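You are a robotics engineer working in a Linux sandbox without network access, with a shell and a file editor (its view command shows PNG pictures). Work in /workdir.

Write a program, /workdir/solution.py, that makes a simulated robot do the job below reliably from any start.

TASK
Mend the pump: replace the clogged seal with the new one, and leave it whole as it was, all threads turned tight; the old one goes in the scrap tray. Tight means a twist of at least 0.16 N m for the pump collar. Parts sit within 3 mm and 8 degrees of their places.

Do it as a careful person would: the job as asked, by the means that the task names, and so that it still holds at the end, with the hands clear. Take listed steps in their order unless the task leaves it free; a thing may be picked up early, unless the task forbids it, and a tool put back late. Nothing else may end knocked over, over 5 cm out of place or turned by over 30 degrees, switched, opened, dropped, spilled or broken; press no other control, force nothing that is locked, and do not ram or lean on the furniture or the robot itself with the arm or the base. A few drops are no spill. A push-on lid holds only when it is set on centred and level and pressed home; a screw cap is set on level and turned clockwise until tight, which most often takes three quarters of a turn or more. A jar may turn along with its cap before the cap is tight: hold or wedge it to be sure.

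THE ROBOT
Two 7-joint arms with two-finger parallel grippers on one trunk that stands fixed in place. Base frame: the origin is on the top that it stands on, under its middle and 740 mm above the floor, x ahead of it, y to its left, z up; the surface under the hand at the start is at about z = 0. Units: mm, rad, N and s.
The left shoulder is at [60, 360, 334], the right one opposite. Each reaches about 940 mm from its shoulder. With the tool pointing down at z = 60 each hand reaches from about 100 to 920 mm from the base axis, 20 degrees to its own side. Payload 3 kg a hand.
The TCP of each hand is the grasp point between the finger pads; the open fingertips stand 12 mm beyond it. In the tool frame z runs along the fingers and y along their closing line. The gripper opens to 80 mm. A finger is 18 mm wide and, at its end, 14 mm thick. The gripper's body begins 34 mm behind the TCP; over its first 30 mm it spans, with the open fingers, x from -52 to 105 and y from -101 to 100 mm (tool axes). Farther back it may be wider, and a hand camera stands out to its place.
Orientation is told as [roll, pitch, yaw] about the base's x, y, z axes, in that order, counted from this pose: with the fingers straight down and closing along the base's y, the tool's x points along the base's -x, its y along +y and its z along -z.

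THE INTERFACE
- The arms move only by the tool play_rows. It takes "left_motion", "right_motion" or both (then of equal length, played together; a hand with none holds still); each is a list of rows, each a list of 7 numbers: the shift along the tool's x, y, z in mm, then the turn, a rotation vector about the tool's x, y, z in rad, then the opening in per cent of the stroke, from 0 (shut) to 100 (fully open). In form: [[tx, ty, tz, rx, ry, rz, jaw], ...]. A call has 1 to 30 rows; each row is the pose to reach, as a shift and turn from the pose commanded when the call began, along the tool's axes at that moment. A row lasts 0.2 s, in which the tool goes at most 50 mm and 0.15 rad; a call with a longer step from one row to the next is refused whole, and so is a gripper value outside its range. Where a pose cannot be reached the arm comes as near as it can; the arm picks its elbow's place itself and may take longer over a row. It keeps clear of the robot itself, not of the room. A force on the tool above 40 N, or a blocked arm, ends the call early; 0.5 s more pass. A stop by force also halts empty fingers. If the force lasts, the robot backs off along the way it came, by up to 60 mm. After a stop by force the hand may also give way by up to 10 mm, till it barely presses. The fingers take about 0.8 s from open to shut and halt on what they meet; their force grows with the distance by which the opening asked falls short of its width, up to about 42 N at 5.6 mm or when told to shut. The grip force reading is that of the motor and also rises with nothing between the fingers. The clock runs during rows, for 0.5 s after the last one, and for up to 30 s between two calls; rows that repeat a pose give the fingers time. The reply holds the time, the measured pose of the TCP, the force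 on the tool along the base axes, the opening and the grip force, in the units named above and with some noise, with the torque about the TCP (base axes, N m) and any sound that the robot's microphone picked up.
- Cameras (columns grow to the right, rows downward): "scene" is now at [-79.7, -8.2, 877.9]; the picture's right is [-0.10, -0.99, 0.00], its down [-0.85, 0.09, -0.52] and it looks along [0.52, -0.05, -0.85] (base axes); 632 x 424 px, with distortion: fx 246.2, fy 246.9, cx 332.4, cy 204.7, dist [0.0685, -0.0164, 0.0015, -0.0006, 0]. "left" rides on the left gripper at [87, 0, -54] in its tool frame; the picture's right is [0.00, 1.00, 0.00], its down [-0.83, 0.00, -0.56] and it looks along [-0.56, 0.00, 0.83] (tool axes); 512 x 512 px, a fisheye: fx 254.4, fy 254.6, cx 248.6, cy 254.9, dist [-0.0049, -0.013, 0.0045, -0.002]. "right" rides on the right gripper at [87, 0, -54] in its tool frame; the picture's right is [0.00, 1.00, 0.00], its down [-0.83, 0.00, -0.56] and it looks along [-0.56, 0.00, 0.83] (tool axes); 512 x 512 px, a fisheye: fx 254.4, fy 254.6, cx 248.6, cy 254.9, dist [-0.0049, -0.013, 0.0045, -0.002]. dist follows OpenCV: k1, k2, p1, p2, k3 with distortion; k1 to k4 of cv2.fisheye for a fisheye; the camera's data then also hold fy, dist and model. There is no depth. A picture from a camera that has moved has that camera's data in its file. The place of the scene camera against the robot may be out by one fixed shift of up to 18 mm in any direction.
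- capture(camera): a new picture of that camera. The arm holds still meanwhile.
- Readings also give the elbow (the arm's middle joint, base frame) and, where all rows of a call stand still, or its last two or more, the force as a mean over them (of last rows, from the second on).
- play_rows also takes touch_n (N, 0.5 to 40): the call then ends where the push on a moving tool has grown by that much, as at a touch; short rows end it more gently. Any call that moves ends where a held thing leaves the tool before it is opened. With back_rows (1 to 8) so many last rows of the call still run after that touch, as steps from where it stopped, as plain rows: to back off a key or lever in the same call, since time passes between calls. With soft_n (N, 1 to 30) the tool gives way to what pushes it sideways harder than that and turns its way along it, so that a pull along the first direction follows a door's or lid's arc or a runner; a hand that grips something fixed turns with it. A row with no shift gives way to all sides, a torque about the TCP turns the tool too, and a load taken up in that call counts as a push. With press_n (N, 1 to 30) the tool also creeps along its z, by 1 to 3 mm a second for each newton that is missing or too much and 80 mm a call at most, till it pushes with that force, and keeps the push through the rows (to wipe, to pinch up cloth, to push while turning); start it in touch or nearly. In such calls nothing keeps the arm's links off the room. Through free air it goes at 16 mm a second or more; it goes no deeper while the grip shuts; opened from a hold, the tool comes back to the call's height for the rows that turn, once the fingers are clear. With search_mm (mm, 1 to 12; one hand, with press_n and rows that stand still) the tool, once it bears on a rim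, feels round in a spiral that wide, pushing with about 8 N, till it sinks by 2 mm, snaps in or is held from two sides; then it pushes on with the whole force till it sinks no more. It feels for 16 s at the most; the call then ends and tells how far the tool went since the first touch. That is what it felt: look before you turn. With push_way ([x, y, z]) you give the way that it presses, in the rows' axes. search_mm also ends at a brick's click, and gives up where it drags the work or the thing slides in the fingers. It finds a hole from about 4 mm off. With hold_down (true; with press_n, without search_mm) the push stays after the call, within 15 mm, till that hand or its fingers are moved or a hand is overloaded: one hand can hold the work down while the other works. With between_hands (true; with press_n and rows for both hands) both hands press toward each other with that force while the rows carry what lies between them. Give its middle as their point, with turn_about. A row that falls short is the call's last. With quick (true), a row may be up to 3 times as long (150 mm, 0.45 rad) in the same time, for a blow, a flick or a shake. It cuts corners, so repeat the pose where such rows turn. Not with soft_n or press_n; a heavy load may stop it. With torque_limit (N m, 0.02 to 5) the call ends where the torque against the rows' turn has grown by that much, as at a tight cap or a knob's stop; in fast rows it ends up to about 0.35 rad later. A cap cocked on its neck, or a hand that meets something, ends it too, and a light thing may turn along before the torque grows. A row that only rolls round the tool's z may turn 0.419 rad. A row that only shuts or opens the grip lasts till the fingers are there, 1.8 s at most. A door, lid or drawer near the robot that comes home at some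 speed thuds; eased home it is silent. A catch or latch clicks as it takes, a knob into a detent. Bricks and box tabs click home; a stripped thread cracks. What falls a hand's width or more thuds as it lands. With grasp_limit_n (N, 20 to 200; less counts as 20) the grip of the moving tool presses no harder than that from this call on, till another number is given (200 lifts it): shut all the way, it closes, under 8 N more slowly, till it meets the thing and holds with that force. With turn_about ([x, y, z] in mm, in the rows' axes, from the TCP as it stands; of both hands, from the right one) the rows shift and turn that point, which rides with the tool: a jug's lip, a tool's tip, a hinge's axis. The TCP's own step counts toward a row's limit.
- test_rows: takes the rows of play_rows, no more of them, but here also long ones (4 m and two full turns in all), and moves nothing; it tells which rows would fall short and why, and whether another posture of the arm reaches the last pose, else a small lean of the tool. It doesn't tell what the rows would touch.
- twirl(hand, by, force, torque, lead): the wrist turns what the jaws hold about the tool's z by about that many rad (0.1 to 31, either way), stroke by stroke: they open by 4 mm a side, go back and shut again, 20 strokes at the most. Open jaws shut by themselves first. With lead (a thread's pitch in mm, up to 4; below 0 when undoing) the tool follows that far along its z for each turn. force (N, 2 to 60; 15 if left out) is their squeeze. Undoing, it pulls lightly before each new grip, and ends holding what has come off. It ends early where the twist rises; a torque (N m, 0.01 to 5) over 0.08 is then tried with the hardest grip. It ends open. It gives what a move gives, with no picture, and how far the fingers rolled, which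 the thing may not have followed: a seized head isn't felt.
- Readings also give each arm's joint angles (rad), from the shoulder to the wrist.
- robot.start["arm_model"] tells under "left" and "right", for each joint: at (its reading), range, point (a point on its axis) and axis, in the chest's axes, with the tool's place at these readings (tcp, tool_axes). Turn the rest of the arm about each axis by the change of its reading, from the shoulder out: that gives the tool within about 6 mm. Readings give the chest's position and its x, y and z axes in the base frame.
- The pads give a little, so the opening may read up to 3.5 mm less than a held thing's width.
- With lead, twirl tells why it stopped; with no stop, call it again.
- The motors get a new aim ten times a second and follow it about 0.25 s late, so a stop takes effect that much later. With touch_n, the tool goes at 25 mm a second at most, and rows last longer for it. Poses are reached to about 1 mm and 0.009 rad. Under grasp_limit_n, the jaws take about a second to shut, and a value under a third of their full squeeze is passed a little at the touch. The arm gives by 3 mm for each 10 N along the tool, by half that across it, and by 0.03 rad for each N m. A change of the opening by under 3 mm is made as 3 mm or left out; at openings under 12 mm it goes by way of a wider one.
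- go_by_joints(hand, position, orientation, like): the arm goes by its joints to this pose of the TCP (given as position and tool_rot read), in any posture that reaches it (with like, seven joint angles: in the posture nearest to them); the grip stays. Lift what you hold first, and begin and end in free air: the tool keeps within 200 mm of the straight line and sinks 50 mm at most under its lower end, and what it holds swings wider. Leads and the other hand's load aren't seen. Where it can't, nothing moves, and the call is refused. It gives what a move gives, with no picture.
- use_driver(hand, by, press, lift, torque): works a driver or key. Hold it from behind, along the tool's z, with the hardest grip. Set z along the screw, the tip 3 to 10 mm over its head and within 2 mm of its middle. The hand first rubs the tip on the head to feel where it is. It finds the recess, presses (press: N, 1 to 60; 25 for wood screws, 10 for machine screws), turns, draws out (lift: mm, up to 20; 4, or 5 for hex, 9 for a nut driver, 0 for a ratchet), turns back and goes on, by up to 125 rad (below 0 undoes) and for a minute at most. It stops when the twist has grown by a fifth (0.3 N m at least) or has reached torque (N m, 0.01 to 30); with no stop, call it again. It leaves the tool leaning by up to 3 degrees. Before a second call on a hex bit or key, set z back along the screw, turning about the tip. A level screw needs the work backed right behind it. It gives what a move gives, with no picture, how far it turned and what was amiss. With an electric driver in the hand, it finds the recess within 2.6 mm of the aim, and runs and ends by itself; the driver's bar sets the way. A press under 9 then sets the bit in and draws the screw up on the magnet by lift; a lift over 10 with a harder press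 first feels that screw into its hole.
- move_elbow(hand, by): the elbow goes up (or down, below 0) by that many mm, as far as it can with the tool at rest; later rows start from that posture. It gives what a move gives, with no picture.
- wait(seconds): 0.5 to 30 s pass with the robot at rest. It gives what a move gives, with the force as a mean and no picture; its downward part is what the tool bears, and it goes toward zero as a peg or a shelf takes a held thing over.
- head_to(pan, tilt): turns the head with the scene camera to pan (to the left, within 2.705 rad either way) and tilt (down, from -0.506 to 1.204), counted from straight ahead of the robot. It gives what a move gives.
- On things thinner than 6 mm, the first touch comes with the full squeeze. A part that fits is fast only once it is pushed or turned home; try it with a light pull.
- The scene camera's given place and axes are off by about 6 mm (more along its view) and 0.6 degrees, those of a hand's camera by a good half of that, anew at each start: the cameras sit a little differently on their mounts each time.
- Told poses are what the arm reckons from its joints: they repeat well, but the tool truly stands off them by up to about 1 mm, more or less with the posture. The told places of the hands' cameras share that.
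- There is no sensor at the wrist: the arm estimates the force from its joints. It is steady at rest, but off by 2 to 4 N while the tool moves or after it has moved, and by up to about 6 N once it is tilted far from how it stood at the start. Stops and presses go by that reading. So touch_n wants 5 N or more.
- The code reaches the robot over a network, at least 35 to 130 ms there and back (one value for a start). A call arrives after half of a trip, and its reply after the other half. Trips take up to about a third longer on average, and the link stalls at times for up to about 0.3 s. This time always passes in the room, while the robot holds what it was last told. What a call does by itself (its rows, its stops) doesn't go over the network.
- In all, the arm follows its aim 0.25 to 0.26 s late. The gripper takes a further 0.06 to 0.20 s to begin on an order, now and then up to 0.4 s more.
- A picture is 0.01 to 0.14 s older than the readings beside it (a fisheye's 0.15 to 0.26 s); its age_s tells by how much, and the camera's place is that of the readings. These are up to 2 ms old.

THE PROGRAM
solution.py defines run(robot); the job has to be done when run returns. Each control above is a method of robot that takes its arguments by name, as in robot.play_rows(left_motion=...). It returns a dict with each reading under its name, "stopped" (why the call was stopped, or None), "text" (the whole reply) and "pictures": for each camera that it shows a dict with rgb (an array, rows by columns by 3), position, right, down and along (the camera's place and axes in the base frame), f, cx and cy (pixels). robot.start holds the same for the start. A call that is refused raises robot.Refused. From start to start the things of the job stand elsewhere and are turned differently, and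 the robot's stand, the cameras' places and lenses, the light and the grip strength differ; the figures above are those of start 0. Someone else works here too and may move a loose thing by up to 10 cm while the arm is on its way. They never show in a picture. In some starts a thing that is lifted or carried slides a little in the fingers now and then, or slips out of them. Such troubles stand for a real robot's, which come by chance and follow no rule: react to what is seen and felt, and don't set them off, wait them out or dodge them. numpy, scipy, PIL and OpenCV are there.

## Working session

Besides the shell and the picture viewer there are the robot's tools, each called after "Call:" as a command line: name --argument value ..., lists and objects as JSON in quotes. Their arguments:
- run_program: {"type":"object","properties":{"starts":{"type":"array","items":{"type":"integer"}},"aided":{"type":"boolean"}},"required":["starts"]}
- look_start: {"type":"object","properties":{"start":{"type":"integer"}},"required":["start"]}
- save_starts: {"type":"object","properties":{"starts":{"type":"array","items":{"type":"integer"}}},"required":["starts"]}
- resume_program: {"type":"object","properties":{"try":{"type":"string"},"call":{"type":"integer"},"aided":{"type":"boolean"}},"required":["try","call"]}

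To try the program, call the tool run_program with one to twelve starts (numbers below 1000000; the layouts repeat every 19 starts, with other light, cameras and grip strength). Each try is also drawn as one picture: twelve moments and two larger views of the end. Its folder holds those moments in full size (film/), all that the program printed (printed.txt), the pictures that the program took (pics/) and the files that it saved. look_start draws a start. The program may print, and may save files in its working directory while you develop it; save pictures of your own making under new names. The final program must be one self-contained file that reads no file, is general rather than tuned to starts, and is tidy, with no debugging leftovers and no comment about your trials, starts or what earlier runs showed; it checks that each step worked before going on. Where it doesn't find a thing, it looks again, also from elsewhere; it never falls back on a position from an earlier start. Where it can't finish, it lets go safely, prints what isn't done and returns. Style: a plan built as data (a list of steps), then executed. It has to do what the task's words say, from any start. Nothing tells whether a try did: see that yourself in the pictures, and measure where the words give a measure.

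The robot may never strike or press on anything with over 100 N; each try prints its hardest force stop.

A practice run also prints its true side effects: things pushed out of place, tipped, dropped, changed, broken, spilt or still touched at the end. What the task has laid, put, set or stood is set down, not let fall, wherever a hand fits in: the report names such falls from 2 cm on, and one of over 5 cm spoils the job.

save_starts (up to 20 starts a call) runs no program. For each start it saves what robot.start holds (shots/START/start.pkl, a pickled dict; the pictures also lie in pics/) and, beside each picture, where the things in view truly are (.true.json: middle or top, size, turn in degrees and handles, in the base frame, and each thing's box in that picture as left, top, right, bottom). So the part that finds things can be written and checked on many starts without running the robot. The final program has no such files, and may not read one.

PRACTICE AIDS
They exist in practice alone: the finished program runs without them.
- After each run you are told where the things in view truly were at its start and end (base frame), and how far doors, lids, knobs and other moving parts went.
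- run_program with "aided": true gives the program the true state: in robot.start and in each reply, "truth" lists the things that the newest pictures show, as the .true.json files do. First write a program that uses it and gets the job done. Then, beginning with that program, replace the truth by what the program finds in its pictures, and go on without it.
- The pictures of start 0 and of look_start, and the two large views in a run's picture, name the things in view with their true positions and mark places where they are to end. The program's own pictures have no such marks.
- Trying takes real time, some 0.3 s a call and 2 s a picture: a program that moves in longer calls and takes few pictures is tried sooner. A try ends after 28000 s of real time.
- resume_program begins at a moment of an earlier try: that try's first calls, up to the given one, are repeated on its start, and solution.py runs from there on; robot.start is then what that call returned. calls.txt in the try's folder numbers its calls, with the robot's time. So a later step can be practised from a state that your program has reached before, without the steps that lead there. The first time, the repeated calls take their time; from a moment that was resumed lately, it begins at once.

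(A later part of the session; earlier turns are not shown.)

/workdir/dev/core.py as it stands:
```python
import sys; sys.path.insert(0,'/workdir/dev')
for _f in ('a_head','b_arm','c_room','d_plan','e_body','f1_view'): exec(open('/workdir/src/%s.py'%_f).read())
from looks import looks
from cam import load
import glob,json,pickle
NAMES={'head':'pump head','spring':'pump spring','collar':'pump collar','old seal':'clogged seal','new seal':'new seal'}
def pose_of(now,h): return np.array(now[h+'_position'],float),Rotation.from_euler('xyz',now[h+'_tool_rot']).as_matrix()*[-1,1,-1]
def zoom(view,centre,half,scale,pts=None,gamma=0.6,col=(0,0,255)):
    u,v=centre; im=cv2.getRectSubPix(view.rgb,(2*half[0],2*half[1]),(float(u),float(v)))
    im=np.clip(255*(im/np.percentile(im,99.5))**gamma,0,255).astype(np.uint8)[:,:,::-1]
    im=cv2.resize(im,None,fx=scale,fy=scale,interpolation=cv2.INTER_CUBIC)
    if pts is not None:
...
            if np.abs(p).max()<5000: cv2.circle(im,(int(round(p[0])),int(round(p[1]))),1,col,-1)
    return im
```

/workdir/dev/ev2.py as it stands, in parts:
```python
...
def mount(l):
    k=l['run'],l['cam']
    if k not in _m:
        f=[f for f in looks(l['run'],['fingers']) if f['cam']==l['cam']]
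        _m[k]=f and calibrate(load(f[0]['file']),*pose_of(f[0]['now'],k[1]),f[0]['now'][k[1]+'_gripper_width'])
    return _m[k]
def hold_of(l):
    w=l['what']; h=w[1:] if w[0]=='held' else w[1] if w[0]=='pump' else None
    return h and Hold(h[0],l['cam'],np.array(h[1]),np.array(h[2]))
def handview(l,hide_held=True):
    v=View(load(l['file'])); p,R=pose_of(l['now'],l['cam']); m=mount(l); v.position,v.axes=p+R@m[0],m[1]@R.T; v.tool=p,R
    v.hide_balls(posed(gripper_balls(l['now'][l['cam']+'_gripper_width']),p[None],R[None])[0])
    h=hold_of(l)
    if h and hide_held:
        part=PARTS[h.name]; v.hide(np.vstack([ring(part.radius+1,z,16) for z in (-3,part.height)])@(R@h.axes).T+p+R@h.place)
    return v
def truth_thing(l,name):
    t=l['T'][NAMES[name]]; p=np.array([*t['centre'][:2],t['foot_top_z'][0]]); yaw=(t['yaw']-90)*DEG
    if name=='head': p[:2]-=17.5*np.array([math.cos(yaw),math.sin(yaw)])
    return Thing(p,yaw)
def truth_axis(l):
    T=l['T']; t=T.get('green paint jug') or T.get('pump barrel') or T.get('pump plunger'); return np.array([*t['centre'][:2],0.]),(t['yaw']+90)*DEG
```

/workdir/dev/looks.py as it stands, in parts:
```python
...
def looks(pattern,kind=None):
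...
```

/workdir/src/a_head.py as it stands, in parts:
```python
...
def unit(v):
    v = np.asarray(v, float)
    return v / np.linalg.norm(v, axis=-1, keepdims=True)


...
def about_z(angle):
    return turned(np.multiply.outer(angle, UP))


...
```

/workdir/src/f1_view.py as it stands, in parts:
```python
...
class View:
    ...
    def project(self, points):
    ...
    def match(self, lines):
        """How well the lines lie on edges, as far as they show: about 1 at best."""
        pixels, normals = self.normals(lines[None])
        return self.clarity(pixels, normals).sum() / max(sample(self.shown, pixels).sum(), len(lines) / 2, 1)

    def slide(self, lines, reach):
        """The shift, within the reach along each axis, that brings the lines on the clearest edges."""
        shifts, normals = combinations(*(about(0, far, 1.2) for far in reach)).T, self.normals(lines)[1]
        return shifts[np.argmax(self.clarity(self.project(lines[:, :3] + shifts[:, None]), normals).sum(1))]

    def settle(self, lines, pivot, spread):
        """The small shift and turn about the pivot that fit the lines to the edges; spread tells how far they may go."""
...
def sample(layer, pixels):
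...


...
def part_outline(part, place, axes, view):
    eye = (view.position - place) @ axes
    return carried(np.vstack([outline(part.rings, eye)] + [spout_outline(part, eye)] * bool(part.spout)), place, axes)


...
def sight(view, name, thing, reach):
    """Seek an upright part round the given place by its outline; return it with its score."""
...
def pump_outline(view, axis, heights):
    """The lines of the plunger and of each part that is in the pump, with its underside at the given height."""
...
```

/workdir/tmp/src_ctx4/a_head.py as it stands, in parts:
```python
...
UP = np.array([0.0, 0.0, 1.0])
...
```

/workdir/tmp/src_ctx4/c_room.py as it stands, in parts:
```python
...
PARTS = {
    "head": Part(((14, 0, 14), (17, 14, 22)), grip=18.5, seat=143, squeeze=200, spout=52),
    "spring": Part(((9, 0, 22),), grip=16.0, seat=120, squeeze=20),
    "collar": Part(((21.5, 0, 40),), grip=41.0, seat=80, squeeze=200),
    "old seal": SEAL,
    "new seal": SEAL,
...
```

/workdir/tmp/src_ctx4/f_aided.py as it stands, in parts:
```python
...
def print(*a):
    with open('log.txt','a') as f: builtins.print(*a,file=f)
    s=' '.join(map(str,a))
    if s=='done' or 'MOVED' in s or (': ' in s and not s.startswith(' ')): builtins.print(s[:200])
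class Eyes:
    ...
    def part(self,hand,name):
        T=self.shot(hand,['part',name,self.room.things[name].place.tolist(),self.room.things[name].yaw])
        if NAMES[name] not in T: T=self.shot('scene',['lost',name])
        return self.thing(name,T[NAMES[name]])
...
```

```bash
cd /workdir; cat src/f1_view.py
```

```text
# ------------------------------------------------------------------ pictures

class View:
    """A picture with its camera."""

    def __init__(self, picture):
        self.picture, self.position = picture, np.array(picture["position"], float)
        self.axes = np.array([picture[key] for key in ("right", "down", "along")], float)
        self.rgb = np.asarray(picture["rgb"], np.float32)
        rows, columns = np.indices(self.rgb.shape[:2])
        off = np.hypot(columns - picture["cx"], rows - picture["cy"]) / picture["f"]
        self.shown = np.float32(off < (1.05 if picture["model"] == "fisheye" else np.inf))

    def project(self, points):
        lens, k = self.picture, self.picture["dist"]
        x, y, z = np.moveaxis(((points - self.position) @ self.axes.T).astype(np.float32), -1, 0)
        if lens["model"] == "fisheye":
            off = np.hypot(x, y) + 1e-6
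            angle = np.arctan2(off, z)
            square = np.minimum(angle * angle, 2)
            scale = angle / off * (1 + square * (k[0] + square * (k[1] + square * (k[2] + square * k[3]))))
            x, y = x * scale, y * scale
        else:
            x, y = x / np.maximum(z, 1), y / np.maximum(z, 1)
            square = np.minimum(x * x + y * y, 3)
            scale = 1 + square * (k[0] + square * (k[1] + square * k[4])) + 2 * (k[2] * y + k[3] * x)
            x, y = x * scale + k[3] * square, y * scale + k[2] * square
        return np.stack([lens["f"] * x + lens["cx"], lens["fy"] * y + lens["cy"]], -1)

    def hide(self, points):
        """Disregard the part of the picture that the points span."""
        cv2.fillConvexPoly(self.shown, cv2.convexHull(np.clip(self.project(points), -2000, 2000).astype(np.int32)), 0)

    def hide_balls(self, balls):
        balls = balls[(balls[:, :3] - self.position) @ self.axes[2] > balls[:, 3]]
        rays = unit(balls[:, :3] - self.position)
        across = unit(np.cross(rays, self.axes[0]))
        for ball, axes in zip(balls, np.stack([across, np.cross(rays, across), rays], 1)):
            self.hide(ball[:3] + ring(1.1 * ball[3], 0, 12) @ axes)

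    def tint(self, colour):
        """For each pixel, how surely it has that colour, or a fine grain, from 0 to 1."""
        if colour == "grain":
            grey = self.rgb.mean(-1)
            grain = cv2.GaussianBlur(np.abs(cv2.Laplacian(cv2.GaussianBlur(grey, (0, 0), 0.9), -1)), (0, 0), 1.2)
            noise = np.median(grain[self.shown > 0])
            return cv2.GaussianBlur(np.clip((grain - 1.3 * noise) / (noise + 0.004 * grey), 0, 1), (0, 0), 3)
        channel, low, high = TINTS[colour]
        rgb = cv2.GaussianBlur(self.rgb, (0, 0), 0.6)
        lit = rgb[rgb.sum(-1) > 120][::5]
        rgb = rgb / np.median(lit / lit.mean(1, keepdims=True), axis=0)
        excess = (rgb[..., channel] - np.delete(rgb, channel, -1).max(-1)) / (rgb.sum(-1) + 30)
        return np.clip((excess - low) / (high - low), 0, 1)

    @cached_property
    def edges(self):
        """For each pixel, how clear an edge it is on, as a vector at twice the angle of the edge's normal."""
        rgb = cv2.GaussianBlur(self.rgb, (0, 0), 0.9)
        square = (cv2.Sobel(rgb, -1, 1, 0, ksize=1) + 1j * cv2.Sobel(rgb, -1, 0, 1, ksize=1)) ** 2
        power = np.abs(square).sum(-1) + 1e-3
        nearby, noise = cv2.GaussianBlur(power, (0, 0), 3), np.percentile(power[self.shown > 0], 30)
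        clarity = np.maximum(power - 0.7 * nearby, 0) / (0.4 * power + 0.7 * nearby + 3 * noise + 1)
        edges = self.shown * clarity * square.sum(-1) / power
        return np.dstack([edges.real, edges.imag]).astype(np.float32)

    def normals(self, lines):
        """The pixels of lines (points, each followed by its direction) and the normals there."""
        pixels = self.project(lines[..., :3])
        return pixels, unit(self.project(lines[..., :3] + lines[..., 3:]) - pixels + 1e-6)[..., ::-1] * [1, -1]

    def clarity(self, pixels, normals):
        edges, (x, y) = sample(self.edges, pixels), np.moveaxis(normals, -1, 0)
        return edges[..., 0] * (x * x - y * y) + edges[..., 1] * 2 * x * y

    def match(self, lines):
        """How well the lines lie on edges, as far as they show: about 1 at best."""
        pixels, normals = self.normals(lines[None])
        return self.clarity(pixels, normals).sum() / max(sample(self.shown, pixels).sum(), len(lines) / 2, 1)

    def slide(self, lines, reach):
        """The shift, within the reach along each axis, that brings the lines on the clearest edges."""
        shifts, normals = combinations(*(about(0, far, 1.2) for far in reach)).T, self.normals(lines)[1]
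        return shifts[np.argmax(self.clarity(self.project(lines[:, :3] + shifts[:, None]), normals).sum(1))]

    def settle(self, lines, pivot, spread):
        """The small shift and turn about the pivot that fit the lines to the edges; spread tells how far they may go."""
        numbers, nudges = np.zeros(6), np.vstack([np.zeros(6), 0.1 * np.eye(6)])
        for reach in (2, 2, 1.5, 1.5, 1.2, 1.2, 1.2, 1.2):
            moves, offsets = (numbers + nudges) * spread, reach * np.linspace(-2, 2, 17)
            pixels, normals = self.normals(carried(lines - np.r_[pivot, 0, 0, 0], pivot + moves[:, :3], turned(moves[:, 3:])))
            across = self.clarity(pixels[0][:, None] + offsets[:, None] * normals[0][:, None], normals[0][:, None])
            votes = np.maximum(across, 0) ** 3 * np.exp(-0.5 * (offsets / reach) ** 2)
            misses, weights = votes @ offsets / (votes.sum(1) + 1e-9), np.minimum(votes.max(1), 1)
            slopes = ((pixels[1:] - pixels[0]) * normals[0]).sum(-1) / 0.1
            numbers += np.linalg.solve(slopes * weights @ slopes.T + np.eye(6), slopes * weights @ misses - numbers)
        move = numbers * spread
        return move[:3], turned(move[3:])


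TINTS = {"red": (0, 0.1, 0.3), "green": (1, 0.015, 0.06), "blue": (2, 0.04, 0.14)}


def sample(layer, pixels):
    return cv2.remap(layer, np.float32(pixels), None, cv2.INTER_LINEAR)


def climb(score, start, spread, rounds=9, size=120):
    """The numbers near start that score best, found by a cloud of trials that draws together; and their score."""
    random, middle, cover = np.random.default_rng(0), np.array(start, float), np.diag(np.square(spread))
    for _ in range(rounds):
        trials = random.multivariate_normal(middle, cover, size)
        best = trials[np.argsort(-score(trials))[:size // 8]]
        middle, cover = best.mean(0), (best - middle).T @ (best - middle) / len(best)
    return middle, score(middle[None])[0]


def seek(score, values, peaks=3):
    """Try every combination of the values, then climb from the best few; return the best numbers and their score."""
    trials = combinations(*values).T
    steps = np.array([value[1] - value[0] if len(value) > 1 else 1e-6 for value in values])
    scores = np.concatenate([score(chunk) for chunk in np.array_split(trials, 1 + len(trials) // 2000)])
    found = []
    for _ in range(peaks):
        best = trials[np.argmax(scores)]
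        found.append(climb(score, best, steps / 2))
        scores[(np.abs(trials - best) < 2.5 * steps).all(1)] = -np.inf
    return max(found, key=lambda peak: peak[1])


def about(middle, reach, step):
    count = round(reach / step)
    return middle + step * np.arange(-count, count + 1)


# ------------------------------------------------------------------ things as patterns of colour

@dataclass
class Pattern:
    """Points of a thing that have a colour, and points round about that do not."""
    colour: str
    inside: np.ndarray
    outside: np.ndarray
    step: float          # how finely it has to be sought
    turn: float          # how far round it has to be sought

    def scorer(self, view):
        """Scores poses (x, y, yaw): 1 where it is seen whole, 0 where it is hidden and -1 where it is missing."""
        tint = view.tint(self.colour)
        layers = [(points, (layer * view.shown).astype(np.float32)) for points, layer in ((self.inside, 2 * tint - 1), (self.outside, -1.5 * tint))]

        def score(poses):
            turn, place = about_z(poses[:, 2]).swapaxes(1, 2), poses[:, None] * [1, 1, 0]
            return sum(sample(layer, view.project(points @ turn + place)).mean(1) for points, layer in layers)
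        return score


def ring(radius, height, count):
    angles = np.arange(count) * math.tau / count
    return np.column_stack([radius * np.cos(angles), radius * np.sin(angles), np.full(count, height)])


def rim(half_x, half_y, height, count=32):
    """Points round a level rectangle."""
    points = ring(1, 0, count)
    return points / np.abs(points).max(1, keepdims=True) * [half_x, half_y, 0] + height * UP


def leaflet_pattern():
    """The green jugs that are printed on the leaflet."""
    prints = [(155, 226, 33, 24), (-99, 54, 34, 34), (104, 43, 26, 18), (49, 216, 19, 13), (-52, 212, 15, 11),
              (-154, 215, 19, 13), (152, 126, 18, 13), (50, 124, 16, 11), (-52, 123, 14, 10)]
    inside = np.vstack([rim(0.6 * wide, 0.6 * high, 0, 8) + [y, up, 0] for y, up, wide, high in prints])
    outside = np.vstack([rim(wide + 15, high + 15, 0, 12) + [y, up, 0] for y, up, wide, high in prints])
    face = np.array([[0, 1, 0], [math.sin(LEAFLET_LEAN), 0, math.cos(LEAFLET_LEAN)], [0, 0, 0]])
    foot = np.array([-LEAFLET_DEPTH / 2, 0, 0])
    return Pattern("green", foot + inside @ face, foot + outside @ face, 14, 48 * DEG)


PATTERNS = {
    "leaflet": leaflet_pattern(),
    "jug": Pattern("green", rim(48, 48, 68), np.vstack([rim(62, 62, 68), rim(76, 76, 68)]), 10, 40 * DEG),
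    "tray": Pattern("red", np.vstack([rim(50, 40, 22), rim(25, 20, 22, 8)]), rim(61, 51, 22), 12, 90 * DEG),
    "new seal": Pattern("blue", ring(10, 12, 12), ring(20, 12, 12), 5, 0),
    "spring": Pattern("grain", np.vstack([ring(8.5, up, 12) for up in (2, 9, 16, 23)]), ring(24, 11, 24), 3, 0),
}


def spot(view, name, near=None):
    """Seek a thing all over the table, or near a place; return it with its score."""
    pattern = PATTERNS[name]
    step = pattern.step
    xs, ys = (about(250, 320, step), about(0, 440, step)) if near is None else (about(at, 130, step) for at in near[:2])
    (x, y, yaw), score = seek(pattern.scorer(view), (xs, ys, about(0, pattern.turn, 8 * DEG)))
    return Thing(np.array([x, y, 0.0]), yaw), score


# ------------------------------------------------------------------ things as outlines

def stroke(start, end, pitch=3.0):
    """A straight edge as lines: points along it, each followed by its direction."""
    way = np.subtract(end, start)
    count = math.ceil(np.linalg.norm(way) / pitch)
    return np.hstack([start + np.outer((np.arange(count) + 0.5) / count, way), np.tile(unit(way), (count, 1))])


def carried(lines, place, axes):
    """Lines given in a thing's own axes, for one pose of it or for several."""
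    axes = axes.swapaxes(-1, -2)
    return np.concatenate([lines[:, :3] @ axes + place[..., None, :], lines[:, 3:] @ axes], -1)


def outline(rings, eye, others=()):
    """The edges of upright cylinders that show from the eye, past one another and past the others."""
    lines, away, bearing = [], math.hypot(*eye[:2]), math.atan2(eye[1], eye[0])
    for radius, low, high in rings:
        around = ring(1, 0, int(3 * radius) + 6)
        lines += [np.hstack([radius * around + height * UP, np.cross(UP, around)]) for height in {low, high}]
        for side in (-1, 1) if high > low and away > radius else ():
            foot = about_z(bearing + side * math.acos(radius / away)) @ [radius, 0, 0]
            lines.append(stroke(foot + low * UP, foot + high * UP))
    lines = np.vstack(lines)
    for radius, low, high in (*rings, *others):
        points, way = lines[:, :3], eye - lines[:, :3]
        enter, leave = np.sort((np.array([[low + 0.1], [high - 0.1]]) - points[:, 2]) / way[:, 2], 0).clip(0, 1)
        nearest = np.clip(-(points * way)[:, :2].sum(1) / (way[:, :2] ** 2).sum(1), enter, leave)
        inside = np.linalg.norm((points + nearest[:, None] * way)[:, :2], axis=1) < radius - 0.1
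        lines = lines[~(inside & (leave > enter) & (high > low))]
    return lines


def spout_outline(part, eye):
    """The edges of the head's spout that show from the eye."""
    edges = [(side, 18.7) for side in (-4.9, 4.9)] + [(math.copysign(4.9, eye[1]), 11.5)] * int(abs(eye[1]) > 25)
    return np.vstack([stroke((part.radius + 4, y, z), (part.spout - 2, y, z), 2) for y, z in edges]
                     + [stroke((part.spout, -4, 18.5), (part.spout, 4, 18.5), 2)])


def part_outline(part, place, axes, view):
    eye = (view.position - place) @ axes
    return carried(np.vstack([outline(part.rings, eye)] + [spout_outline(part, eye)] * bool(part.spout)), place, axes)


def pad_outline(opening):
    """The edges of the finger pads as a hand's camera sees them, in the tool's axes."""
    corners = np.array([(9, 0.3, 8.8), (9, 9.7, 9), (9, 9.9, -5.5), (-9, 8.9, -6.1), (-9, 0.6, -6), (-9, 0.5, -1.5)])
    lines = np.vstack([stroke(a, b, 1.3) for a, b in zip(corners, corners[1:])]) + [0, opening / 2, 0, 0, 0, 0]
    return np.vstack([lines, lines * [1, -1, 1, 1, -1, 1]])


def sight(view, name, thing, reach):
    """Seek an upright part round the given place by its outline; return it with its score."""
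    part, yaw = PARTS[name], thing.yaw
    lines = carried(outline(part.rings, view.position - thing.place), thing.place, np.eye(3))
    place = thing.place + view.slide(lines, (reach, reach, 0))
    if part.spout:
        turns = about(0, math.pi, 1.5 * DEG)
        scores = [view.match(carried(spout_outline(part, (view.position - place) @ axes), place, axes)) for axes in about_z(yaw + turns)]
        yaw += turns[np.argmax(scores + 0.1 * (np.abs(turns) < 0.1))]
    shift, turn = view.settle(part_outline(part, place, about_z(yaw), view), place, (2, 2, 0, 0, 0, 0.05 * bool(part.spout)))
    found = Thing(place + shift, yaw + math.atan2(turn[1, 0], turn[0, 0]))
    return found, view.match(part_outline(part, found.place, about_z(found.yaw), view))


def pump_outline(view, axis, heights):
    """The lines of the plunger and of each part that is in the pump, with its underside at the given height."""
    stacks = {name: [(radius, low + height, high + height) for radius, low, high in PARTS[name].rings]
              for name, height in heights.items()}
    stacks["plunger"] = BARREL
    whole = [cylinder for rings in stacks.values() for cylinder in rings]
    return {name: outline(rings, view.position - axis, whole) + np.r_[axis, 0, 0, 0]
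            for name, rings in stacks.items() if name != "spring"}
```

```bash
cd /workdir; cat src/g_job.py; cat dev/ev2.py
```

```text
# ------------------------------------------------------------------ the job

class Job:
    """The skills that the plan is made of. Each can be begun again after trouble."""

    def __init__(self, robot):
        self.room = Room({"unseen": Thing((LEAFLET_HEIGHT + 15) * UP), "panel": Thing(np.array([490.0, 0, 0]))})
        self.planner = Planner(robot.start, self.room)
        self.body = Body(robot, self.planner)
        self.eyes = Eyes(self.body, self.room)
        self.things, self.hold = self.room.things, None

    # looking round

    def survey(self):
        body = self.body
        for hand in HANDS:
            body.slide(hand, max(400 - body.pose(hand)[0][2], 0) * UP, pace=35)
        for hand in sorted(HANDS, key=lambda hand: -abs(body.pose(hand)[0][1])):
            body.rest(hand)
        for hand in HANDS:
            self.eyes.calibrate(hand)
        self.things.update(self.eyes.survey())
        self.things.pop("unseen", None)
        jug = self.things["jug"]
        self.things["plunger"] = Thing(jug.place, jug.yaw + math.pi)
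        self.things["panel"] = Thing(jug.place + [PANEL_BEHIND, 0, 0])
        for name in ("old seal", "collar", "spring", "head"):
            self.things[name] = Thing(jug.place + PARTS[name].seat * UP, jug.yaw + math.pi)

    def find_pump(self):
        """Look at the pump from close by, and put right what the view from afar made of it."""
        stations = [station for hand in HANDS for station in self.planner.grasps(hand, "head", 0.0)[:1]]
        stations = stations or [station for hand in HANDS for station in self.planner.grasps(hand, "head", PITCHES[3])[:1]]
        if not stations:
            raise Trouble("no hand gets over the pump")
        station = min(stations, key=lambda station: station.cost)
        self.body.approach(station)
        shift = self.see_pump(station.hand)
        self.eyes.scene_shift = self.eyes.scene_shift + shift
        for name in ("tray", "leaflet", "new seal", "panel"):
            self.things[name].place = self.things[name].place + shift

    def glance(self):
        moved = self.eyes.glance()
        if moved:
            raise Trouble(f"the {moved[0]} is away from where it was")

    def see_pump(self, hand):
        shift = self.eyes.pump(hand, self.hold) - self.things["jug"].place
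        for name, thing in self.things.items():
            if name in ("jug", "plunger") or thing.place[2] > 50:
                thing.place = thing.place + shift
        return shift

    def where(self, name):
        place = self.things[name].place
        return "pump" if place[2] > 50 else "tray" if place[2] > 2 else "table"

    # taking and putting

    def come_over(self, station, name):
        """Bring the open hand over a part, by sight; the station moves with what is seen."""
        body, hand = self.body, station.hand
        self.glance()
        body.jaws(hand, PARTS[name].opening)
        body.approach(station)
        for _ in range(3):
            before = self.things[name].place
            if self.where(name) == "pump":
                self.see_pump(hand)
            else:
                self.things[name] = self.eyes.part(hand, name)
            shift = self.things[name].place - before
            if np.linalg.norm(shift) > 12:
                raise Trouble(f"the {name} is {np.linalg.norm(shift):.0f} mm from where it was")
            station.point = station.point + shift
            body.approach(station)
            if np.linalg.norm(shift) < 4:
                break
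        if body.lower(hand, station.point[2]) > station.point[2] + 2.5:
            raise Trouble(f"the fingers met something over the {name}")

    def close_on(self, hand, name):
        part, body = PARTS[name], self.body
        body.jaws(hand, 0, grasp_limit_n=part.squeeze)
        if not -4 < body.width(hand) - 2 * part.radius < 3:
            raise Trouble(f"the fingers closed to {body.width(hand):.1f} mm on the {name}")

    def take_up(self, hand, name):
        """From here on the part counts as being in the hand."""
        thing, (point, axes) = self.things.pop(name), self.body.pose(hand)
        place = axes.T @ (thing.place - point) * [1, 0, 1]
        self.hold = Hold(name, hand, place, axes.T @ about_z(thing.yaw))
        self.body.load[hand] = self.hold.balls()

    def held_thing(self):
        point, axes = self.body.pose(self.hold.hand)
        turn = axes @ self.hold.axes
        return Thing(point + axes @ self.hold.place, math.atan2(turn[1, 0], turn[0, 0]))

    def check_hold(self):
        hold = self.hold
        if hold and self.body.width(hold.hand) < 2 * PARTS[hold.name].radius - 5:
            self.let_go()
            raise Trouble(f"the {hold.name} slipped out of the fingers")

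    def let_go(self):
        hold = self.hold
        self.things[hold.name] = self.held_thing()
        self.hold, self.body.load[hold.hand] = None, np.empty((0, 4))
        self.body.jaws(hold.hand, PARTS[hold.name].opening - 4)

    def lift_out(self):
        """Lift the held part clear of the plunger or the table."""
        hand, bottom = self.hold.hand, self.held_thing().place[2]
        rise = max(CLEAR - bottom, 10) if bottom > 50 else HOVER - 5
        self.body.slide(hand, rise * UP, pace=6)
        self.check_hold()

    def pick(self, name, goal):
        """Take a part in a grasp from which it can go to its goal, or else to a better place on the table."""
        postures = {hand: self.body.joints(hand) for hand in HANDS}
        grasp = self.planner.transfer(name, goal, postures) or self.planner.transfer(name, "table", postures)
        if grasp is None:
            raise Trouble(f"no hand gets at the {name}")
        print("  pick", name, grasp.hand, grasp.point.round(), (Rotation.from_matrix(grasp.axes*[1,-1,-1]).as_euler('yxz')[[2,0,1]]/DEG).round())
        self.body.rest(other(grasp.hand))
        self.come_over(grasp, name)
        self.close_on(grasp.hand, name)
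        self.take_up(grasp.hand, name)
        self.lift_out()

    def set_down_station(self, goal):
        """The best station for putting the held part at its goal, or else on the table; and which it is."""
        hold, body = self.hold, self.body
        for goal in (goal, goal, "table"):
            station = self.planner.set_down(hold, goal, body.joints(hold.hand))
            if station:
                return station, goal
        raise Trouble(f"there is no place for the {hold.name}")

    def put(self, goal):
        body, hold = self.body, self.hold
        self.eyes.glance()
        station, goal = self.set_down_station(goal)
        print("  put", hold.name, goal, station.hand, station.point.round(), (Rotation.from_matrix(station.axes*[1,-1,-1]).as_euler('yxz')[[2,0,1]]/DEG).round())
        body.approach(station)
        self.check_hold()
        if goal == "pump":
            self.fit(station)
        else:
            if goal == "tray":
                before, self.things["tray"] = self.things["tray"], self.eyes.tray(hold.hand)
                if np.linalg.norm(self.things["tray"].place - before.place) > 6:
                    return
            self.eyes.look_held(hold)
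            reached = body.lower(hold.hand, station.point[2], overrun=6)
            print("  set down at", round(reached - station.point[2], 1))
            self.check_hold()
            if reached > station.point[2] + 12:
                raise Trouble(f"something is in the way of the {hold.name}")
        self.let_go()
        place = self.things[hold.name].place
        if goal == "pump":
            place[:2] = self.things["jug"].place[:2]
        else:
            place[2] = TRAY_FLOOR * (goal == "tray")
        body.slide(hold.hand, max(HOVER, (CLEAR + 12 - station.point[2]) * (goal == "pump")) * UP)

    def fit(self, station):
        """Thread the held part over the plunger, down to where it rests."""
        body, hold = self.body, self.hold
        part = PARTS[hold.name]
        rests = part.seat + {"collar": THREAD_LENGTH, "head": 6.5}.get(hold.name, 0)
        body.slide(hold.hand, (PLUNGER_TOP + 12 - self.held_thing().place[2]) * UP)
        self.see_pump(hold.hand)
        hold.place = self.eyes.held(hold)
        point = self.things["jug"].place - station.axes @ hold.place
        body.approach(station, point + (PLUNGER_TOP + 12) * UP)
        reached = body.lower(hold.hand, point[2] + rests, overrun=3) - point[2]
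        self.check_hold()
        print(f"  {hold.name} rests at {reached:.1f}")
        if reached > rests + 2:
            raise Trouble(f"the {hold.name} stops {reached - rests:.1f} mm too high")
        if part.spout:
            self.press_home(point[2] + part.seat)

    def press_home(self, height):
        body, hand = self.body, self.hold.hand
        body.heard = ""
        for _ in range(10):
            body.slide(hand, -2 * UP, pace=1, stay=2)
            if "snap" in body.heard or body.lift_force(hand) > 33:
                break
        print("  pressed with", body.lift_force(hand), body.heard, body.pose(hand)[0][2] - height)
        body.slide(hand, 0.3 * max(body.lift_force(hand) - 3, 0) * UP, pace=2, stay=1)
        if "snap" not in body.heard:
            raise Trouble("the head did not snap home")

    def bring(self, name, goal):
        for _ in range(5):
            if self.hold is None:
                if self.where(name) == goal:
                    return
                self.pick(name, goal)
            self.put(goal)
        raise Trouble(f"the {name} does not get to the {goal}")

    # the head and the collar

    def pull_head(self):
        body = self.body
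        pair = self.planner.pulls()
        if pair is None:
            raise Trouble("the hands find no room to pull the head off")
        puller, holder = pair
        hand, helper, jug = puller.hand, holder.hand, self.things["jug"].place
        for arm in (helper, hand):
            body.rest(arm)
        self.glance()
        body.jaws(helper, 0)
        body.approach(holder)
        self.come_over(puller, "head")
        self.close_on(hand, "head")
        self.take_up(hand, "head")
        body.slide(hand, PLUNGER_PLAY * UP, pace=3, touch_n=7)
        holder.point = holder.point + self.things["jug"].place - jug
        body.slide(helper, holder.point + 14 * UP - body.pose(helper)[0], pace=8, touch_n=8)
        reached = body.lower(helper, holder.point[2] - 3, overrun=12)
        print("  holder touches at", reached, holder.point[2])
        body.play(helper, np.zeros((8, 3)), press_n=22, hold_down=True, push_way=(-body.pose(helper)[1][2]).tolist())
        body.heard, start = "", body.pose(hand)[0][2]
        for _ in range(14):
            body.slide(hand, 2.5 * UP, pace=1.25, stay=2)
            print("  pull", body.pose(hand)[0][2], body.lift_force(hand), body.now[helper + "_wrist_force"], body.pose(helper)[0])
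            if "pop" in body.heard or body.lift_force(hand) < -33:
                break
        body.slide(hand, 8 * UP, pace=3, touch_n=7)
        body.slide(helper, 20 * UP, pace=6)
        body.slide(helper, 20 * UP - 40 * holder.axes[:, 2])
        self.check_hold()
        if "pop" not in body.heard:
            raise Trouble("the head did not come off")
        if not self.planner.route(helper, body.joints(helper), REST, gripper_balls(0), body.joints(hand), effort=0):
            body.rest(hand)
        body.rest(helper)

    def collar_station(self):
        stations = [station for station in map(self.planner.strokes, HANDS) if station and station.sweep > 0.6]
        if not stations:
            raise Trouble("no hand can turn the collar")
        return min(stations, key=lambda station: station.cost)

    def spin(self, hand, angle, rise=0.0, pace=0.14, **options):
        """Turn the hand about the vertical; tell how far it went and whether it ran to its end."""
        before = self.body.pose(hand)[1]
        shares = np.linspace(0, 1, 1 + math.ceil(abs(angle) / pace))[1:]
        free = self.body.play(hand, np.outer(shares, rise * UP), shares * angle, **options)
        turn = self.body.pose(hand)[1] @ before.T
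        return angle / 2 + wrap(math.atan2(turn[1, 0], turn[0, 0]) - angle / 2), free

    def unscrew(self):
        body, station, part = self.body, self.collar_station(), PARTS["collar"]
        hand, lead, turned_by = station.hand, THREAD_PITCH / math.tau, 0.0
        body.rest(other(hand))
        self.come_over(station, "collar")
        while turned_by < 5 * math.tau:
            self.close_on(hand, "collar")
            angle, _ = self.spin(hand, station.sweep, station.sweep * lead)
            turned_by += angle
            print("  turned", turned_by, body.pose(hand)[0], body.joints(hand), body.now[hand + "_wrist_force"])
            if turned_by * lead > THREAD_LENGTH - 1:
                top = body.pose(hand)[0][2]
                body.slide(hand, 7 * UP, pace=1, stay=2, touch_n=6)
                print("  pull test", body.pose(hand)[0][2] - top, body.lift_force(hand), body.now["stopped"])
                if not body.now["stopped"] and body.lift_force(hand) > -5:
                    self.things["collar"].place[2] = body.pose(hand)[0][2] - part.grip
                    self.take_up(hand, "collar")
                    self.lift_out()
                    return
                body.slide(hand, (top - body.pose(hand)[0][2]) * UP, pace=2)
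            body.jaws(hand, part.opening - 6)
            self.spin(hand, -angle, pace=0.4)
        raise Trouble("the collar does not come off")

    def tighten(self):
        body, station, part = self.body, self.collar_station(), PARTS["collar"]
        hand, lead, turned_by = station.hand, THREAD_PITCH / math.tau, 0.0
        low = station.point[2]
        station.point = station.point + (self.things["collar"].place[2] - part.seat - 1) * UP
        body.rest(other(hand))
        self.come_over(station, "collar")
        angle = -station.sweep
        while turned_by < 5 * math.tau:
            self.spin(hand, -angle, pace=0.4)
            self.close_on(hand, "collar")
            if turned_by == 0:
                body.slide(hand, -1.5 * UP)
            sink = min(station.sweep * lead, max(body.pose(hand)[0][2] - low + 1, 0))
            angle, free = self.spin(hand, -station.sweep, -sink, torque_limit=0.45)
            turned_by -= angle
            print("  turned", turned_by, body.pose(hand)[0], body.now[hand + "_wrist_torque"], body.now[hand + "_wrist_force"], free)
            if not free:
                for _ in range(3):
                    more, free = self.spin(hand, -0.2, pace=0.02, torque_limit=0.5)
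                    print("   more", more, free, body.now[hand + "_wrist_torque"])
                body.jaws(hand, part.opening - 6)
                self.things["collar"].place[2] = part.seat
                body.slide(hand, 70 * UP)
                return
            body.jaws(hand, part.opening - 6)
        raise Trouble("the collar does not get tight")

    def clear_hands(self):
        self.eyes.glance()
        for hand in HANDS:
            self.body.rest(hand)
        self.eyes.glance()


PLAN = [
    ("look over the table", Job.survey),
    ("find the pump", Job.find_pump),
    ("pull the head off", Job.pull_head),
    ("set the head aside", Job.bring, "head", "table"),
    ("set the spring aside", Job.bring, "spring", "table"),
    ("unscrew the collar", Job.unscrew),
    ("set the collar aside", Job.bring, "collar", "table"),
    ("put the clogged seal in the scrap tray", Job.bring, "old seal", "tray"),
    ("fit the new seal", Job.bring, "new seal", "pump"),
    ("set the collar on", Job.bring, "collar", "pump"),
    ("turn the collar tight", Job.tighten),
    ("put the spring back", Job.bring, "spring", "pump"),
    ("press the head on", Job.bring, "head", "pump"),
    ("take the hands clear", Job.clear_hands),
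]


def run(robot):
    job = Job(robot)
    for index, (title, skill, *arguments) in enumerate(PLAN):
        for attempt in range(3):
            print(f"{title} t={job.body.now['time_s']}")
            try:
                skill(job, *arguments)
                break
            except Trouble as trouble:
                print(f"{title}: {trouble}")
                if "from where it was" not in str(trouble):
                    job.eyes.debug()
                    return
        else:
            return
    print("done")
exec(open('/workdir/dev/core.py').read())
np.set_printoptions(suppress=True,linewidth=200,precision=2)
import time
def calibrate(pic,p,R,w):
    view=View(pic); view.position,view.axes=(view.position-p)@R,view.axes@R
    lines=pad_outline(w); shift=view.slide(lines,(12,8,15)); view.position=view.position-shift
    for _ in range(2):
        shift,turn=view.settle(lines,view.position,(3,2,4,.006,.006,.006))
        view.position,view.axes=view.position-shift@turn,view.axes@turn
    return view.position,view.axes,view.match(lines)
_m={}
def mount(l):
    k=l['run'],l['cam']
    if k not in _m:
        f=[f for f in looks(l['run'],['fingers']) if f['cam']==l['cam']]
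        _m[k]=f and calibrate(load(f[0]['file']),*pose_of(f[0]['now'],k[1]),f[0]['now'][k[1]+'_gripper_width'])
    return _m[k]
def hold_of(l):
    w=l['what']; h=w[1:] if w[0]=='held' else w[1] if w[0]=='pump' else None
    return h and Hold(h[0],l['cam'],np.array(h[1]),np.array(h[2]))
def handview(l,hide_held=True):
    v=View(load(l['file'])); p,R=pose_of(l['now'],l['cam']); m=mount(l); v.position,v.axes=p+R@m[0],m[1]@R.T; v.tool=p,R
    v.hide_balls(posed(gripper_balls(l['now'][l['cam']+'_gripper_width']),p[None],R[None])[0])
    h=hold_of(l)
    if h and hide_held:
        part=PARTS[h.name]; v.hide(np.vstack([ring(part.radius+1,z,16) for z in (-3,part.height)])@(R@h.axes).T+p+R@h.place)
    return v
def truth_thing(l,name):
    t=l['T'][NAMES[name]]; p=np.array([*t['centre'][:2],t['foot_top_z'][0]]); yaw=(t['yaw']-90)*DEG
    if name=='head': p[:2]-=17.5*np.array([math.cos(yaw),math.sin(yaw)])
    return Thing(p,yaw)
def truth_axis(l):
    T=l['T']; t=T.get('green paint jug') or T.get('pump barrel') or T.get('pump plunger'); return np.array([*t['centre'][:2],0.]),(t['yaw']+90)*DEG
```

```bash
cd /workdir; cat dev/core.py dev/looks.py; for f in b1 b2 b3 b4 b5 a11; do echo "=== $f"; cat tmp/$f.py; done; ls; ls tries | head -80
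```

```text
import sys; sys.path.insert(0,'/workdir/dev')
for _f in ('a_head','b_arm','c_room','d_plan','e_body','f1_view'): exec(open('/workdir/src/%s.py'%_f).read())
from looks import looks
from cam import load
import glob,json,pickle
NAMES={'head':'pump head','spring':'pump spring','collar':'pump collar','old seal':'clogged seal','new seal':'new seal'}
def pose_of(now,h): return np.array(now[h+'_position'],float),Rotation.from_euler('xyz',now[h+'_tool_rot']).as_matrix()*[-1,1,-1]
def zoom(view,centre,half,scale,pts=None,gamma=0.6,col=(0,0,255)):
    u,v=centre; im=cv2.getRectSubPix(view.rgb,(2*half[0],2*half[1]),(float(u),float(v)))
    im=np.clip(255*(im/np.percentile(im,99.5))**gamma,0,255).astype(np.uint8)[:,:,::-1]
    im=cv2.resize(im,None,fx=scale,fy=scale,interpolation=cv2.INTER_CUBIC)
    if pts is not None:
        for p in (pts.reshape(-1,2)-[u,v]+half)*scale-0.5-0*scale:
            if np.abs(p).max()<5000: cv2.circle(im,(int(round(p[0])),int(round(p[1]))),1,col,-1)
    return im
import json,glob,os,numpy as np,cv2
from cam import load
def looks(pattern,kind=None):
    out=[]
    for d in sorted(glob.glob('/workdir/runs/'+pattern)):
        if not os.path.exists(d+'/looks.json'): continue
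        L=json.load(open(d+'/looks.json')); F=[f for f in sorted(glob.glob(d+'/pics/*.png'),key=lambda f:int(os.path.basename(f).split('_')[0])) if not os.path.basename(f).startswith('000_')]
        for l,f in zip(L,F):
            assert l['cam'] in f,(l['cam'],f)
            l['file']=f; l['run']=os.path.basename(d); l['T']={t['name']:dict(t,centre=t.get('centre') or t['top']) for t in l['truth']}
            if kind is None or l['what'][0] in kind: out.append(l)
    return out
=== b1
exec(open('dev/ev2.py').read())
T=np.load('tmp/T6.npy'); t0=time.time()
D=[]
for l,t in zip(looks('02[0-3]*',['fingers']),T):
    m=mount(l); D.append([*(m[0]-[86.7,0,-54]-t[:3]),m[2]])
print(np.mean(D,0),np.std(D,0),np.min(D,0),np.max(D,0),time.time()-t0)
L=[l for l in looks('02[0-3]*',['part']) if mount(l)]
for name in ('new seal','collar','head','spring'):
    E=[]; t0=time.time()
    for l in L:
        if l['what'][1]!=name: continue
        t=truth_thing(l,name); v=handview(l); guess=Thing(np.array(l['what'][2]),l['what'][3])
        if name=='spring': f,s=spot(v,name,guess.place); c=[(f,s)]
        else:
            c=[sight(v,name,Thing(guess.place+[x,y,0],guess.yaw),25) for x in about(0,100,50) for y in about(0,100,50)]
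            f,s=max(c,key=lambda a:a[1])
        s2=max([a[1] for a in c if np.linalg.norm(a[0].place-t.place)>6],default=0)
        E.append([*((f.place-t.place)@v.tool[1])[:2],wrap(f.yaw-t.yaw)/DEG*(name=='head'),s,s2])
    E=np.array(E); print(name,len(E),E.mean(0),E.std(0),E.min(0),E.max(0),(time.time()-t0)/len(E))

=== b2
exec(open('dev/ev2.py').read())
L=[l for l in looks('02[0-3]*',['part']) if mount(l)]
out=[]
for l in L:
    name=l['what'][1]
    if name!='head': continue
    t=truth_thing(l,name); v=handview(l); guess=Thing(np.array(l['what'][2]),l['what'][3])
    f,s=sight(v,name,guess,25)
    print(l['file'][-32:],((f.place-t.place)@v.tool[1])[:2],round(wrap(f.yaw-t.yaw)/DEG,1),round(wrap(guess.yaw-t.yaw)/DEG,1),round(s,2))
    out.append(zoom(v,v.project(t.place+about_z(t.yaw)@[18,0,12]),(70,70),3,v.project(part_outline(PARTS[name],f.place,about_z(f.yaw),v)[:,:3]),gamma=0.8))
cv2.imwrite('tmp/m2.png',np.vstack([np.hstack(out[i:i+4]) for i in (0,4,8,12)]))
out=[]
for l in L:
    name=l['what'][1]
    if name!='spring': continue
    t=truth_thing(l,name); v=handview(l); f,s=spot(v,name,t.place); e=((f.place-t.place)@v.tool[1])[:2]
    c=v.project(t.place+11*UP); a=zoom(v,c,(40,40),3,v.project(part_outline(PARTS[name],f.place,np.eye(3),v)[::2,:3]),gamma=0.8); cv2.putText(a,str(e),(3,15),0,0.5,(0,0,255),1)
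    v.rgb=np.dstack([v.tint('grain')*255]*3).astype(np.float32); out.append(np.hstack([a,zoom(v,c,(40,40),3,gamma=1)]))
cv2.imwrite('tmp/m3.png',np.vstack([np.hstack(out[i:i+4]) for i in (0,4,8,12)]))
=== b3
exec(open('dev/ev2.py').read())
L=[l for l in looks('02[0-3]*',['part','held','tray']) if mount(l)]
for name in ('new seal','collar','head','spring'):
    t0=time.time(); E=[]; FP=[]
    for l in L:
        p,R=pose_of(l['now'],l['cam']); h=hold_of(l)
        if l['what'][0]=='tray': continue
        if NAMES[name] not in l['T']: continue
        t=truth_thing(l,name); d=np.linalg.norm((t.place-p)[:2])
        if t.place[2]>2 or 115<d<150 or (d>150 and len(FP)>25): continue
        v=handview(l); g=p*[1,1,0]
        if name=='spring': c=[spot(v,name,g)]
        else: c=[sight(v,name,Thing(g+[x,y,0],0),25) for x in about(0,100,50) for y in about(0,100,50)]
        f,s=max(c,key=lambda a:a[1]); e=(f.place-t.place)@R
        vis=sample(v.shown,v.project(part_outline(PARTS[name],t.place,about_z(t.yaw),v)[None,:,:3])).mean()
        if d>150: FP.append(round(float(s),2)); continue
        if d>10: print(name,l['file'][-30:],round(d),'vis %.2f'%vis,e[:2],round(s,2))
        else: E.append([*e[:2],s])
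    print(name,np.mean(E,0),np.std(E,0),np.min(E,0),np.max(E,0),'FP',sorted(FP))
=== b4
exec(open('dev/ev2.py').read())
import collections
L=[l for l in looks('02[0-3]*',['pump']) if mount(l)]
G=collections.defaultdict(list); rnd=np.random.default_rng(0); t0=time.time()
for l in L:
    v=handview(l); c,yaw=truth_axis(l); h=hold_of(l)
    H={n:(l['T'][NAMES[n]]['foot_top_z'][0] if NAMES[n] in l['T'] else PARTS[n].seat) for n in l['what'][2]}
    reach=30 if 'head' in H else 6
    a=c+rnd.uniform(-1,1,3)*[1,1,0]*reach*0.8
    a=a+v.slide(np.vstack([*pump_outline(v,a,H).values()]),(reach,reach,0))
    for _ in range(2): a=a+v.settle(np.vstack([*pump_outline(v,a,H).values()]),a,(2,2,0,0,0,0))[0]
    O=pump_outline(v,a,H); e=(a-c)@about_z(math.atan2(*v.tool[1][1::-1,0]))
    sc={n:round(float(v.match(x)),2) for n,x in O.items() if len(x)>15}
    G[(h and h.name,tuple(H),H.get('collar',0)>85)].append([*e[:2],v.match(np.vstack([*O.values()])),*[sc.get(n,np.nan) for n in O]])
    if np.abs(e).max()>1.5: print(l['file'][-30:],e,sc)
import warnings; warnings.simplefilter('ignore')
for k,E in G.items(): print(k,len(E),'\n    ',np.nanmean(E,0),np.nanstd(E,0)[:2],np.nanmin(E,0),np.nanmax(E,0)[:2])
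print((time.time()-t0)/len(L))
=== b5
exec(open('dev/ev2.py').read())
import collections
L=[l for l in looks('02[0-3]*',['pump','held']) if mount(l) and hold_of(l) and NAMES[hold_of(l).name] in l['T']]
G=collections.defaultdict(list); out=[]
for l in L:
    v=handview(l,False); h=hold_of(l); p,R=v.tool; part=PARTS[h.name]; t=truth_thing(l,h.name)
    place,axes=p+R@h.place,R@h.axes; p0=place
    place=place+v.slide(part_outline(part,place,axes,v),(0,0,6))
    piv=place+part.grip*UP
    sh,turn=v.settle(part_outline(part,place,axes,v),piv,(0.5,0.5,2,.02,.02,.01)); place=piv+sh+turn@(place-piv); axes=turn@axes
    Z=about_z(math.atan2(*R[1::-1,0])); s=v.match(part_outline(part,place,axes,v)); tilt=math.degrees(math.acos(min(axes[2,2],1)))
    T=l['T'][NAMES[h.name]]
    G[h.name].append([*((place-t.place)@Z),*((p0-t.place)@Z),tilt-T['tilt'],s])
    if h.name!='spring' and (np.abs(place-p0).max()>2 or T['tilt']>1 or tilt>3):
        print(l['file'][-30:],h.name,'seen',(place-p0)@Z,'true',(t.place-p0)@Z,round(tilt,1),T['tilt'],round(s,2))
        out.append(zoom(v,v.project(place+axes@(part.height/2*UP)),(70,70),3,v.project(part_outline(part,place,axes,v)[:,:3]),gamma=0.5))
for k,E in G.items(): print(k,len(E),'\n    ',np.mean(E,0),np.std(E,0),'\n    ',np.min(E,0),np.max(E,0))
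out=(out+[out[0]*0]*16)[:16]
cv2.imwrite('tmp/m2.png',np.vstack([np.hstack(out[i:i+4]) for i in (0,4,8,12)]))
=== a11
exec(open('dev/ev.py').read())
import collections
L=[l for l in looks('02[0-3]*',['fingers','part','pump']) if calib(l) is not None and not (l['what'][0]=='pump' and l['what'][1])]
G=collections.defaultdict(list)
for l in L:
    v=toolview(l); F=edges(v.rgb).astype(np.float16); v.rgb=None; v.shown=None; v.picture=dict(v.picture,rgb=None)
    G[l['run'],l['cam']].append((v,F[290:420].copy(),l['now'][l['cam']+'_gripper_width'],calib(l)))
G={k:g for k,g in G.items() if len(g)>2}; print(len(G))
def full(F): o=np.zeros((512,512,2),np.float32); o[290:420]=F; return o
P=np.load('tmp/P.npy'); T={k:g[0][3].copy() for k,g in G.items()}; S=np.array([3,2,4,.006,.006,.006])
ray=unit([-86.7,0,54])
def E_(P,w): return pads2(P[:12],w)+np.r_[P[12]*ray,0,0,0]
# gauge: joint Schur solve
P=np.r_[P,0.]; ks=list(G)
for it in range(7):
    n=13; H=np.zeros((n+6*len(ks),)*2); b=np.zeros(len(H)); sc=[]
    for j,k in enumerate(ks):
        idx=np.r_[0:n,n+6*j:n+6*j+6]; step=np.r_[np.full(n,0.1),0.1*S]
        for v,F,w,_ in G[k]:
            def pl(xs):
                o=[moved(E_(x[:n],w),x[None,n:]) for x in xs]; return np.vstack([a for a,b in o]),np.vstack([b for a,b in o])
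            h,g,wt,d=normal_eq(v,full(F),pl,np.r_[P,T[k]],step,1.3); H[np.ix_(idx,idx)]+=100*h; b[idx]+=10*g; sc.append((w,wt.mean(),np.sqrt((wt*d*d).sum()/wt.sum())))
        H[idx[n:],idx[n:]]+=1; b[idx[n:]]-=T[k]/S
    H[range(n),range(n)]+=0.05
    x=np.linalg.solve(H,b)*1.3; P=P+x[:n]
    for j,k in enumerate(ks): T[k]=T[k]+x[n+6*j:n+6*j+6]*S
    print(P,np.mean(list(T.values()),0),np.mean(sc,0))
print(np.column_stack([[9,9,9,-9,-9,-9],P[:6],P[6:12]])+P[12]*ray)
__pycache__
dev
mk.sh
pics
runs
shots
solution.py
src
start0
tmpls: cannot access 'tries': No such file or directory
```

```bash
cd /workdir; export OMP_NUM_THREADS=1; cat > tmp/c1.py <<'EOF'
exec(open('dev/ev2.py').read())
import collections
def run(off):
    G=collections.defaultdict(list)
    for l in L:
        k=l['what'][0]
        v=handview(l,k!='held'); p,R=v.tool; v.position=v.position+R@off
        Z=about_z(math.atan2(*R[1::-1,0]))
        if k=='part' and l['what'][1]!='spring':
            name=l['what'][1]; t=truth_thing(l,name); f,s=sight(v,name,t,5); G['part '+name].append([*((f.place-t.place)@Z)[:2],s])
        if k=='pump':
            c,yaw=truth_axis(l); h=hold_of(l)
            H={n:(l['T'][NAMES[n]]['foot_top_z'][0] if NAMES[n] in l['T'] else PARTS[n].seat) for n in l['what'][2]}
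            a=c+v.slide(np.vstack([*pump_outline(v,c,H).values()]),(3,3,0))
            for _ in range(2): a=a+v.settle(np.vstack([*pump_outline(v,a,H).values()]),a,(2,2,0,0,0,0))[0]
            G['pump %s %s'%(h and h.name,tuple(H))].append([*((a-c)@Z)[:2],v.match(np.vstack([*pump_outline(v,a,H).values()]))])
        if k=='held' and hold_of(l).name!='spring' and NAMES[hold_of(l).name] in l['T']:
            h=hold_of(l); part=PARTS[h.name]; t=truth_thing(l,h.name)
            place,axes=p+R@h.place,R@h.axes
            place=place+v.slide(part_outline(part,place,axes,v),(0,0,6)); piv=place+part.grip*UP
            sh,turn=v.settle(part_outline(part,place,axes,v),piv,(0.5,0.5,2,.02,.02,.01)); place=piv+sh+turn@(place-piv); axes=turn@axes
            G['held '+h.name].append([*((place-t.place)@Z)[[0,2]],v.match(part_outline(part,place,axes,v))])
    print('off',off)
    for k,E in sorted(G.items()): print('  %-60s'%k,len(E),np.mean(E,0),np.std(E,0)[:2])
L=[l for l in looks('02[23]*',['part','pump','held']) if mount(l)]
ray=unit([-86.7,0,54])
for a in map(float,sys.argv[1:]): run(a*ray)
EOF
(python3 tmp/c1.py 0 > tmp/o1.txt &  python3 tmp/c1.py 2 > tmp/o2.txt; wait); cat tmp/o1.txt tmp/o2.txt
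```

```text
off [-0.  0.  0.]
  held collar                                                  15 [1.19 1.15 0.76] [0.51 0.35]
  held head                                                    17 [-0.45  1.02  0.49] [0.7  0.42]
  held old seal                                                15 [-0.04  0.9   0.68] [0.52 0.41]
  part collar                                                  17 [0.24 0.02 0.76] [0.61 0.48]
  part head                                                    14 [-0.28  0.05  0.58] [0.65 0.37]
  part new seal                                                16 [-0.01  0.25  0.86] [0.55 0.58]
  pump None ('new seal', 'collar')                             14 [ 0.53 -0.05  0.63] [0.72 0.48]
  pump None ('old seal', 'collar')                             16 [0.55 0.2  0.62] [0.62 0.42]
  pump None ('old seal', 'collar', 'spring')                   17 [ 0.3  -0.01  0.58] [0.57 0.42]
  pump None ('old seal', 'collar', 'spring', 'head')           36 [-0.3   0.18  0.53] [0.54 0.31]
  pump None ('old seal',)                                      15 [-0.12  0.27  0.58] [0.38 0.52]
  pump collar ('new seal',)                                    14 [0.37 0.2  0.65] [0.33 0.47]
  pump head ('new seal', 'collar', 'spring')                   14 [0.64 0.11 0.65] [0.56 0.39]
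  pump new seal ()                                             14 [-0.15  0.16  0.42] [1.17 0.76]
  pump spring ('new seal', 'collar')                           14 [ 0.48 -0.01  0.56] [0.63 0.39]
off [-1.7   0.    1.06]
  held collar                                                  15 [-0.31  0.29  0.76] [0.48 0.35]
  held head                                                    17 [-1.23  0.57  0.47] [0.76 0.88]
  held old seal                                                15 [-0.47  0.5   0.66] [0.48 0.41]
  part collar                                                  17 [-0.66  0.03  0.79] [0.61 0.46]
  part head                                                    14 [-1.08  0.07  0.58] [0.69 0.38]
  part new seal                                                16 [-0.78  0.21  0.86] [0.45 0.54]
  pump None ('new seal', 'collar')                             14 [-0.64 -0.06  0.64] [0.73 0.48]
  pump None ('old seal', 'collar')                             16 [-0.62  0.2   0.62] [0.63 0.41]
  pump None ('old seal', 'collar', 'spring')                   17 [-0.75 -0.    0.59] [0.54 0.41]
  pump None ('old seal', 'collar', 'spring', 'head')           36 [-1.31  0.17  0.56] [0.57 0.29]
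  pump None ('old seal',)                                      15 [-1.05  0.26  0.58] [0.29 0.52]
  pump collar ('new seal',)                                    14 [-0.86  0.21  0.65] [0.34 0.47]
  pump head ('new seal', 'collar', 'spring')                   14 [-0.5   0.12  0.66] [0.62 0.38]
  pump new seal ()                                             14 [-1.14  0.16  0.43] [1.29 0.74]
  pump spring ('new seal', 'collar')                           14 [-0.55  0.    0.57] [0.6  0.36]
```

```bash
cd /workdir; export OMP_NUM_THREADS=1; cat > tmp/c2.py <<'EOF'
exec(open('dev/ev2.py').read())
L=[l for l in looks('02[0-3]*',['pump']) if mount(l) and hold_of(l) and hold_of(l).name=='new seal']
out=[]
for l in L[:12]:
    v=handview(l); c,yaw=truth_axis(l)
    O=np.vstack([*pump_outline(v,c,{}).values()])
    px=v.project(O[:,:3]); px=px[sample(v.shown,px[None])[0]>0.5]
    out.append(zoom(v,v.project(c+115*UP),(55,75),3,px[::2],gamma=0.6))
cv2.imwrite('tmp/m2.png',np.vstack([np.hstack(out[i:i+6]) for i in (0,6)]))
EOF
python3 tmp/c2.py
```

```text
(no output)
```

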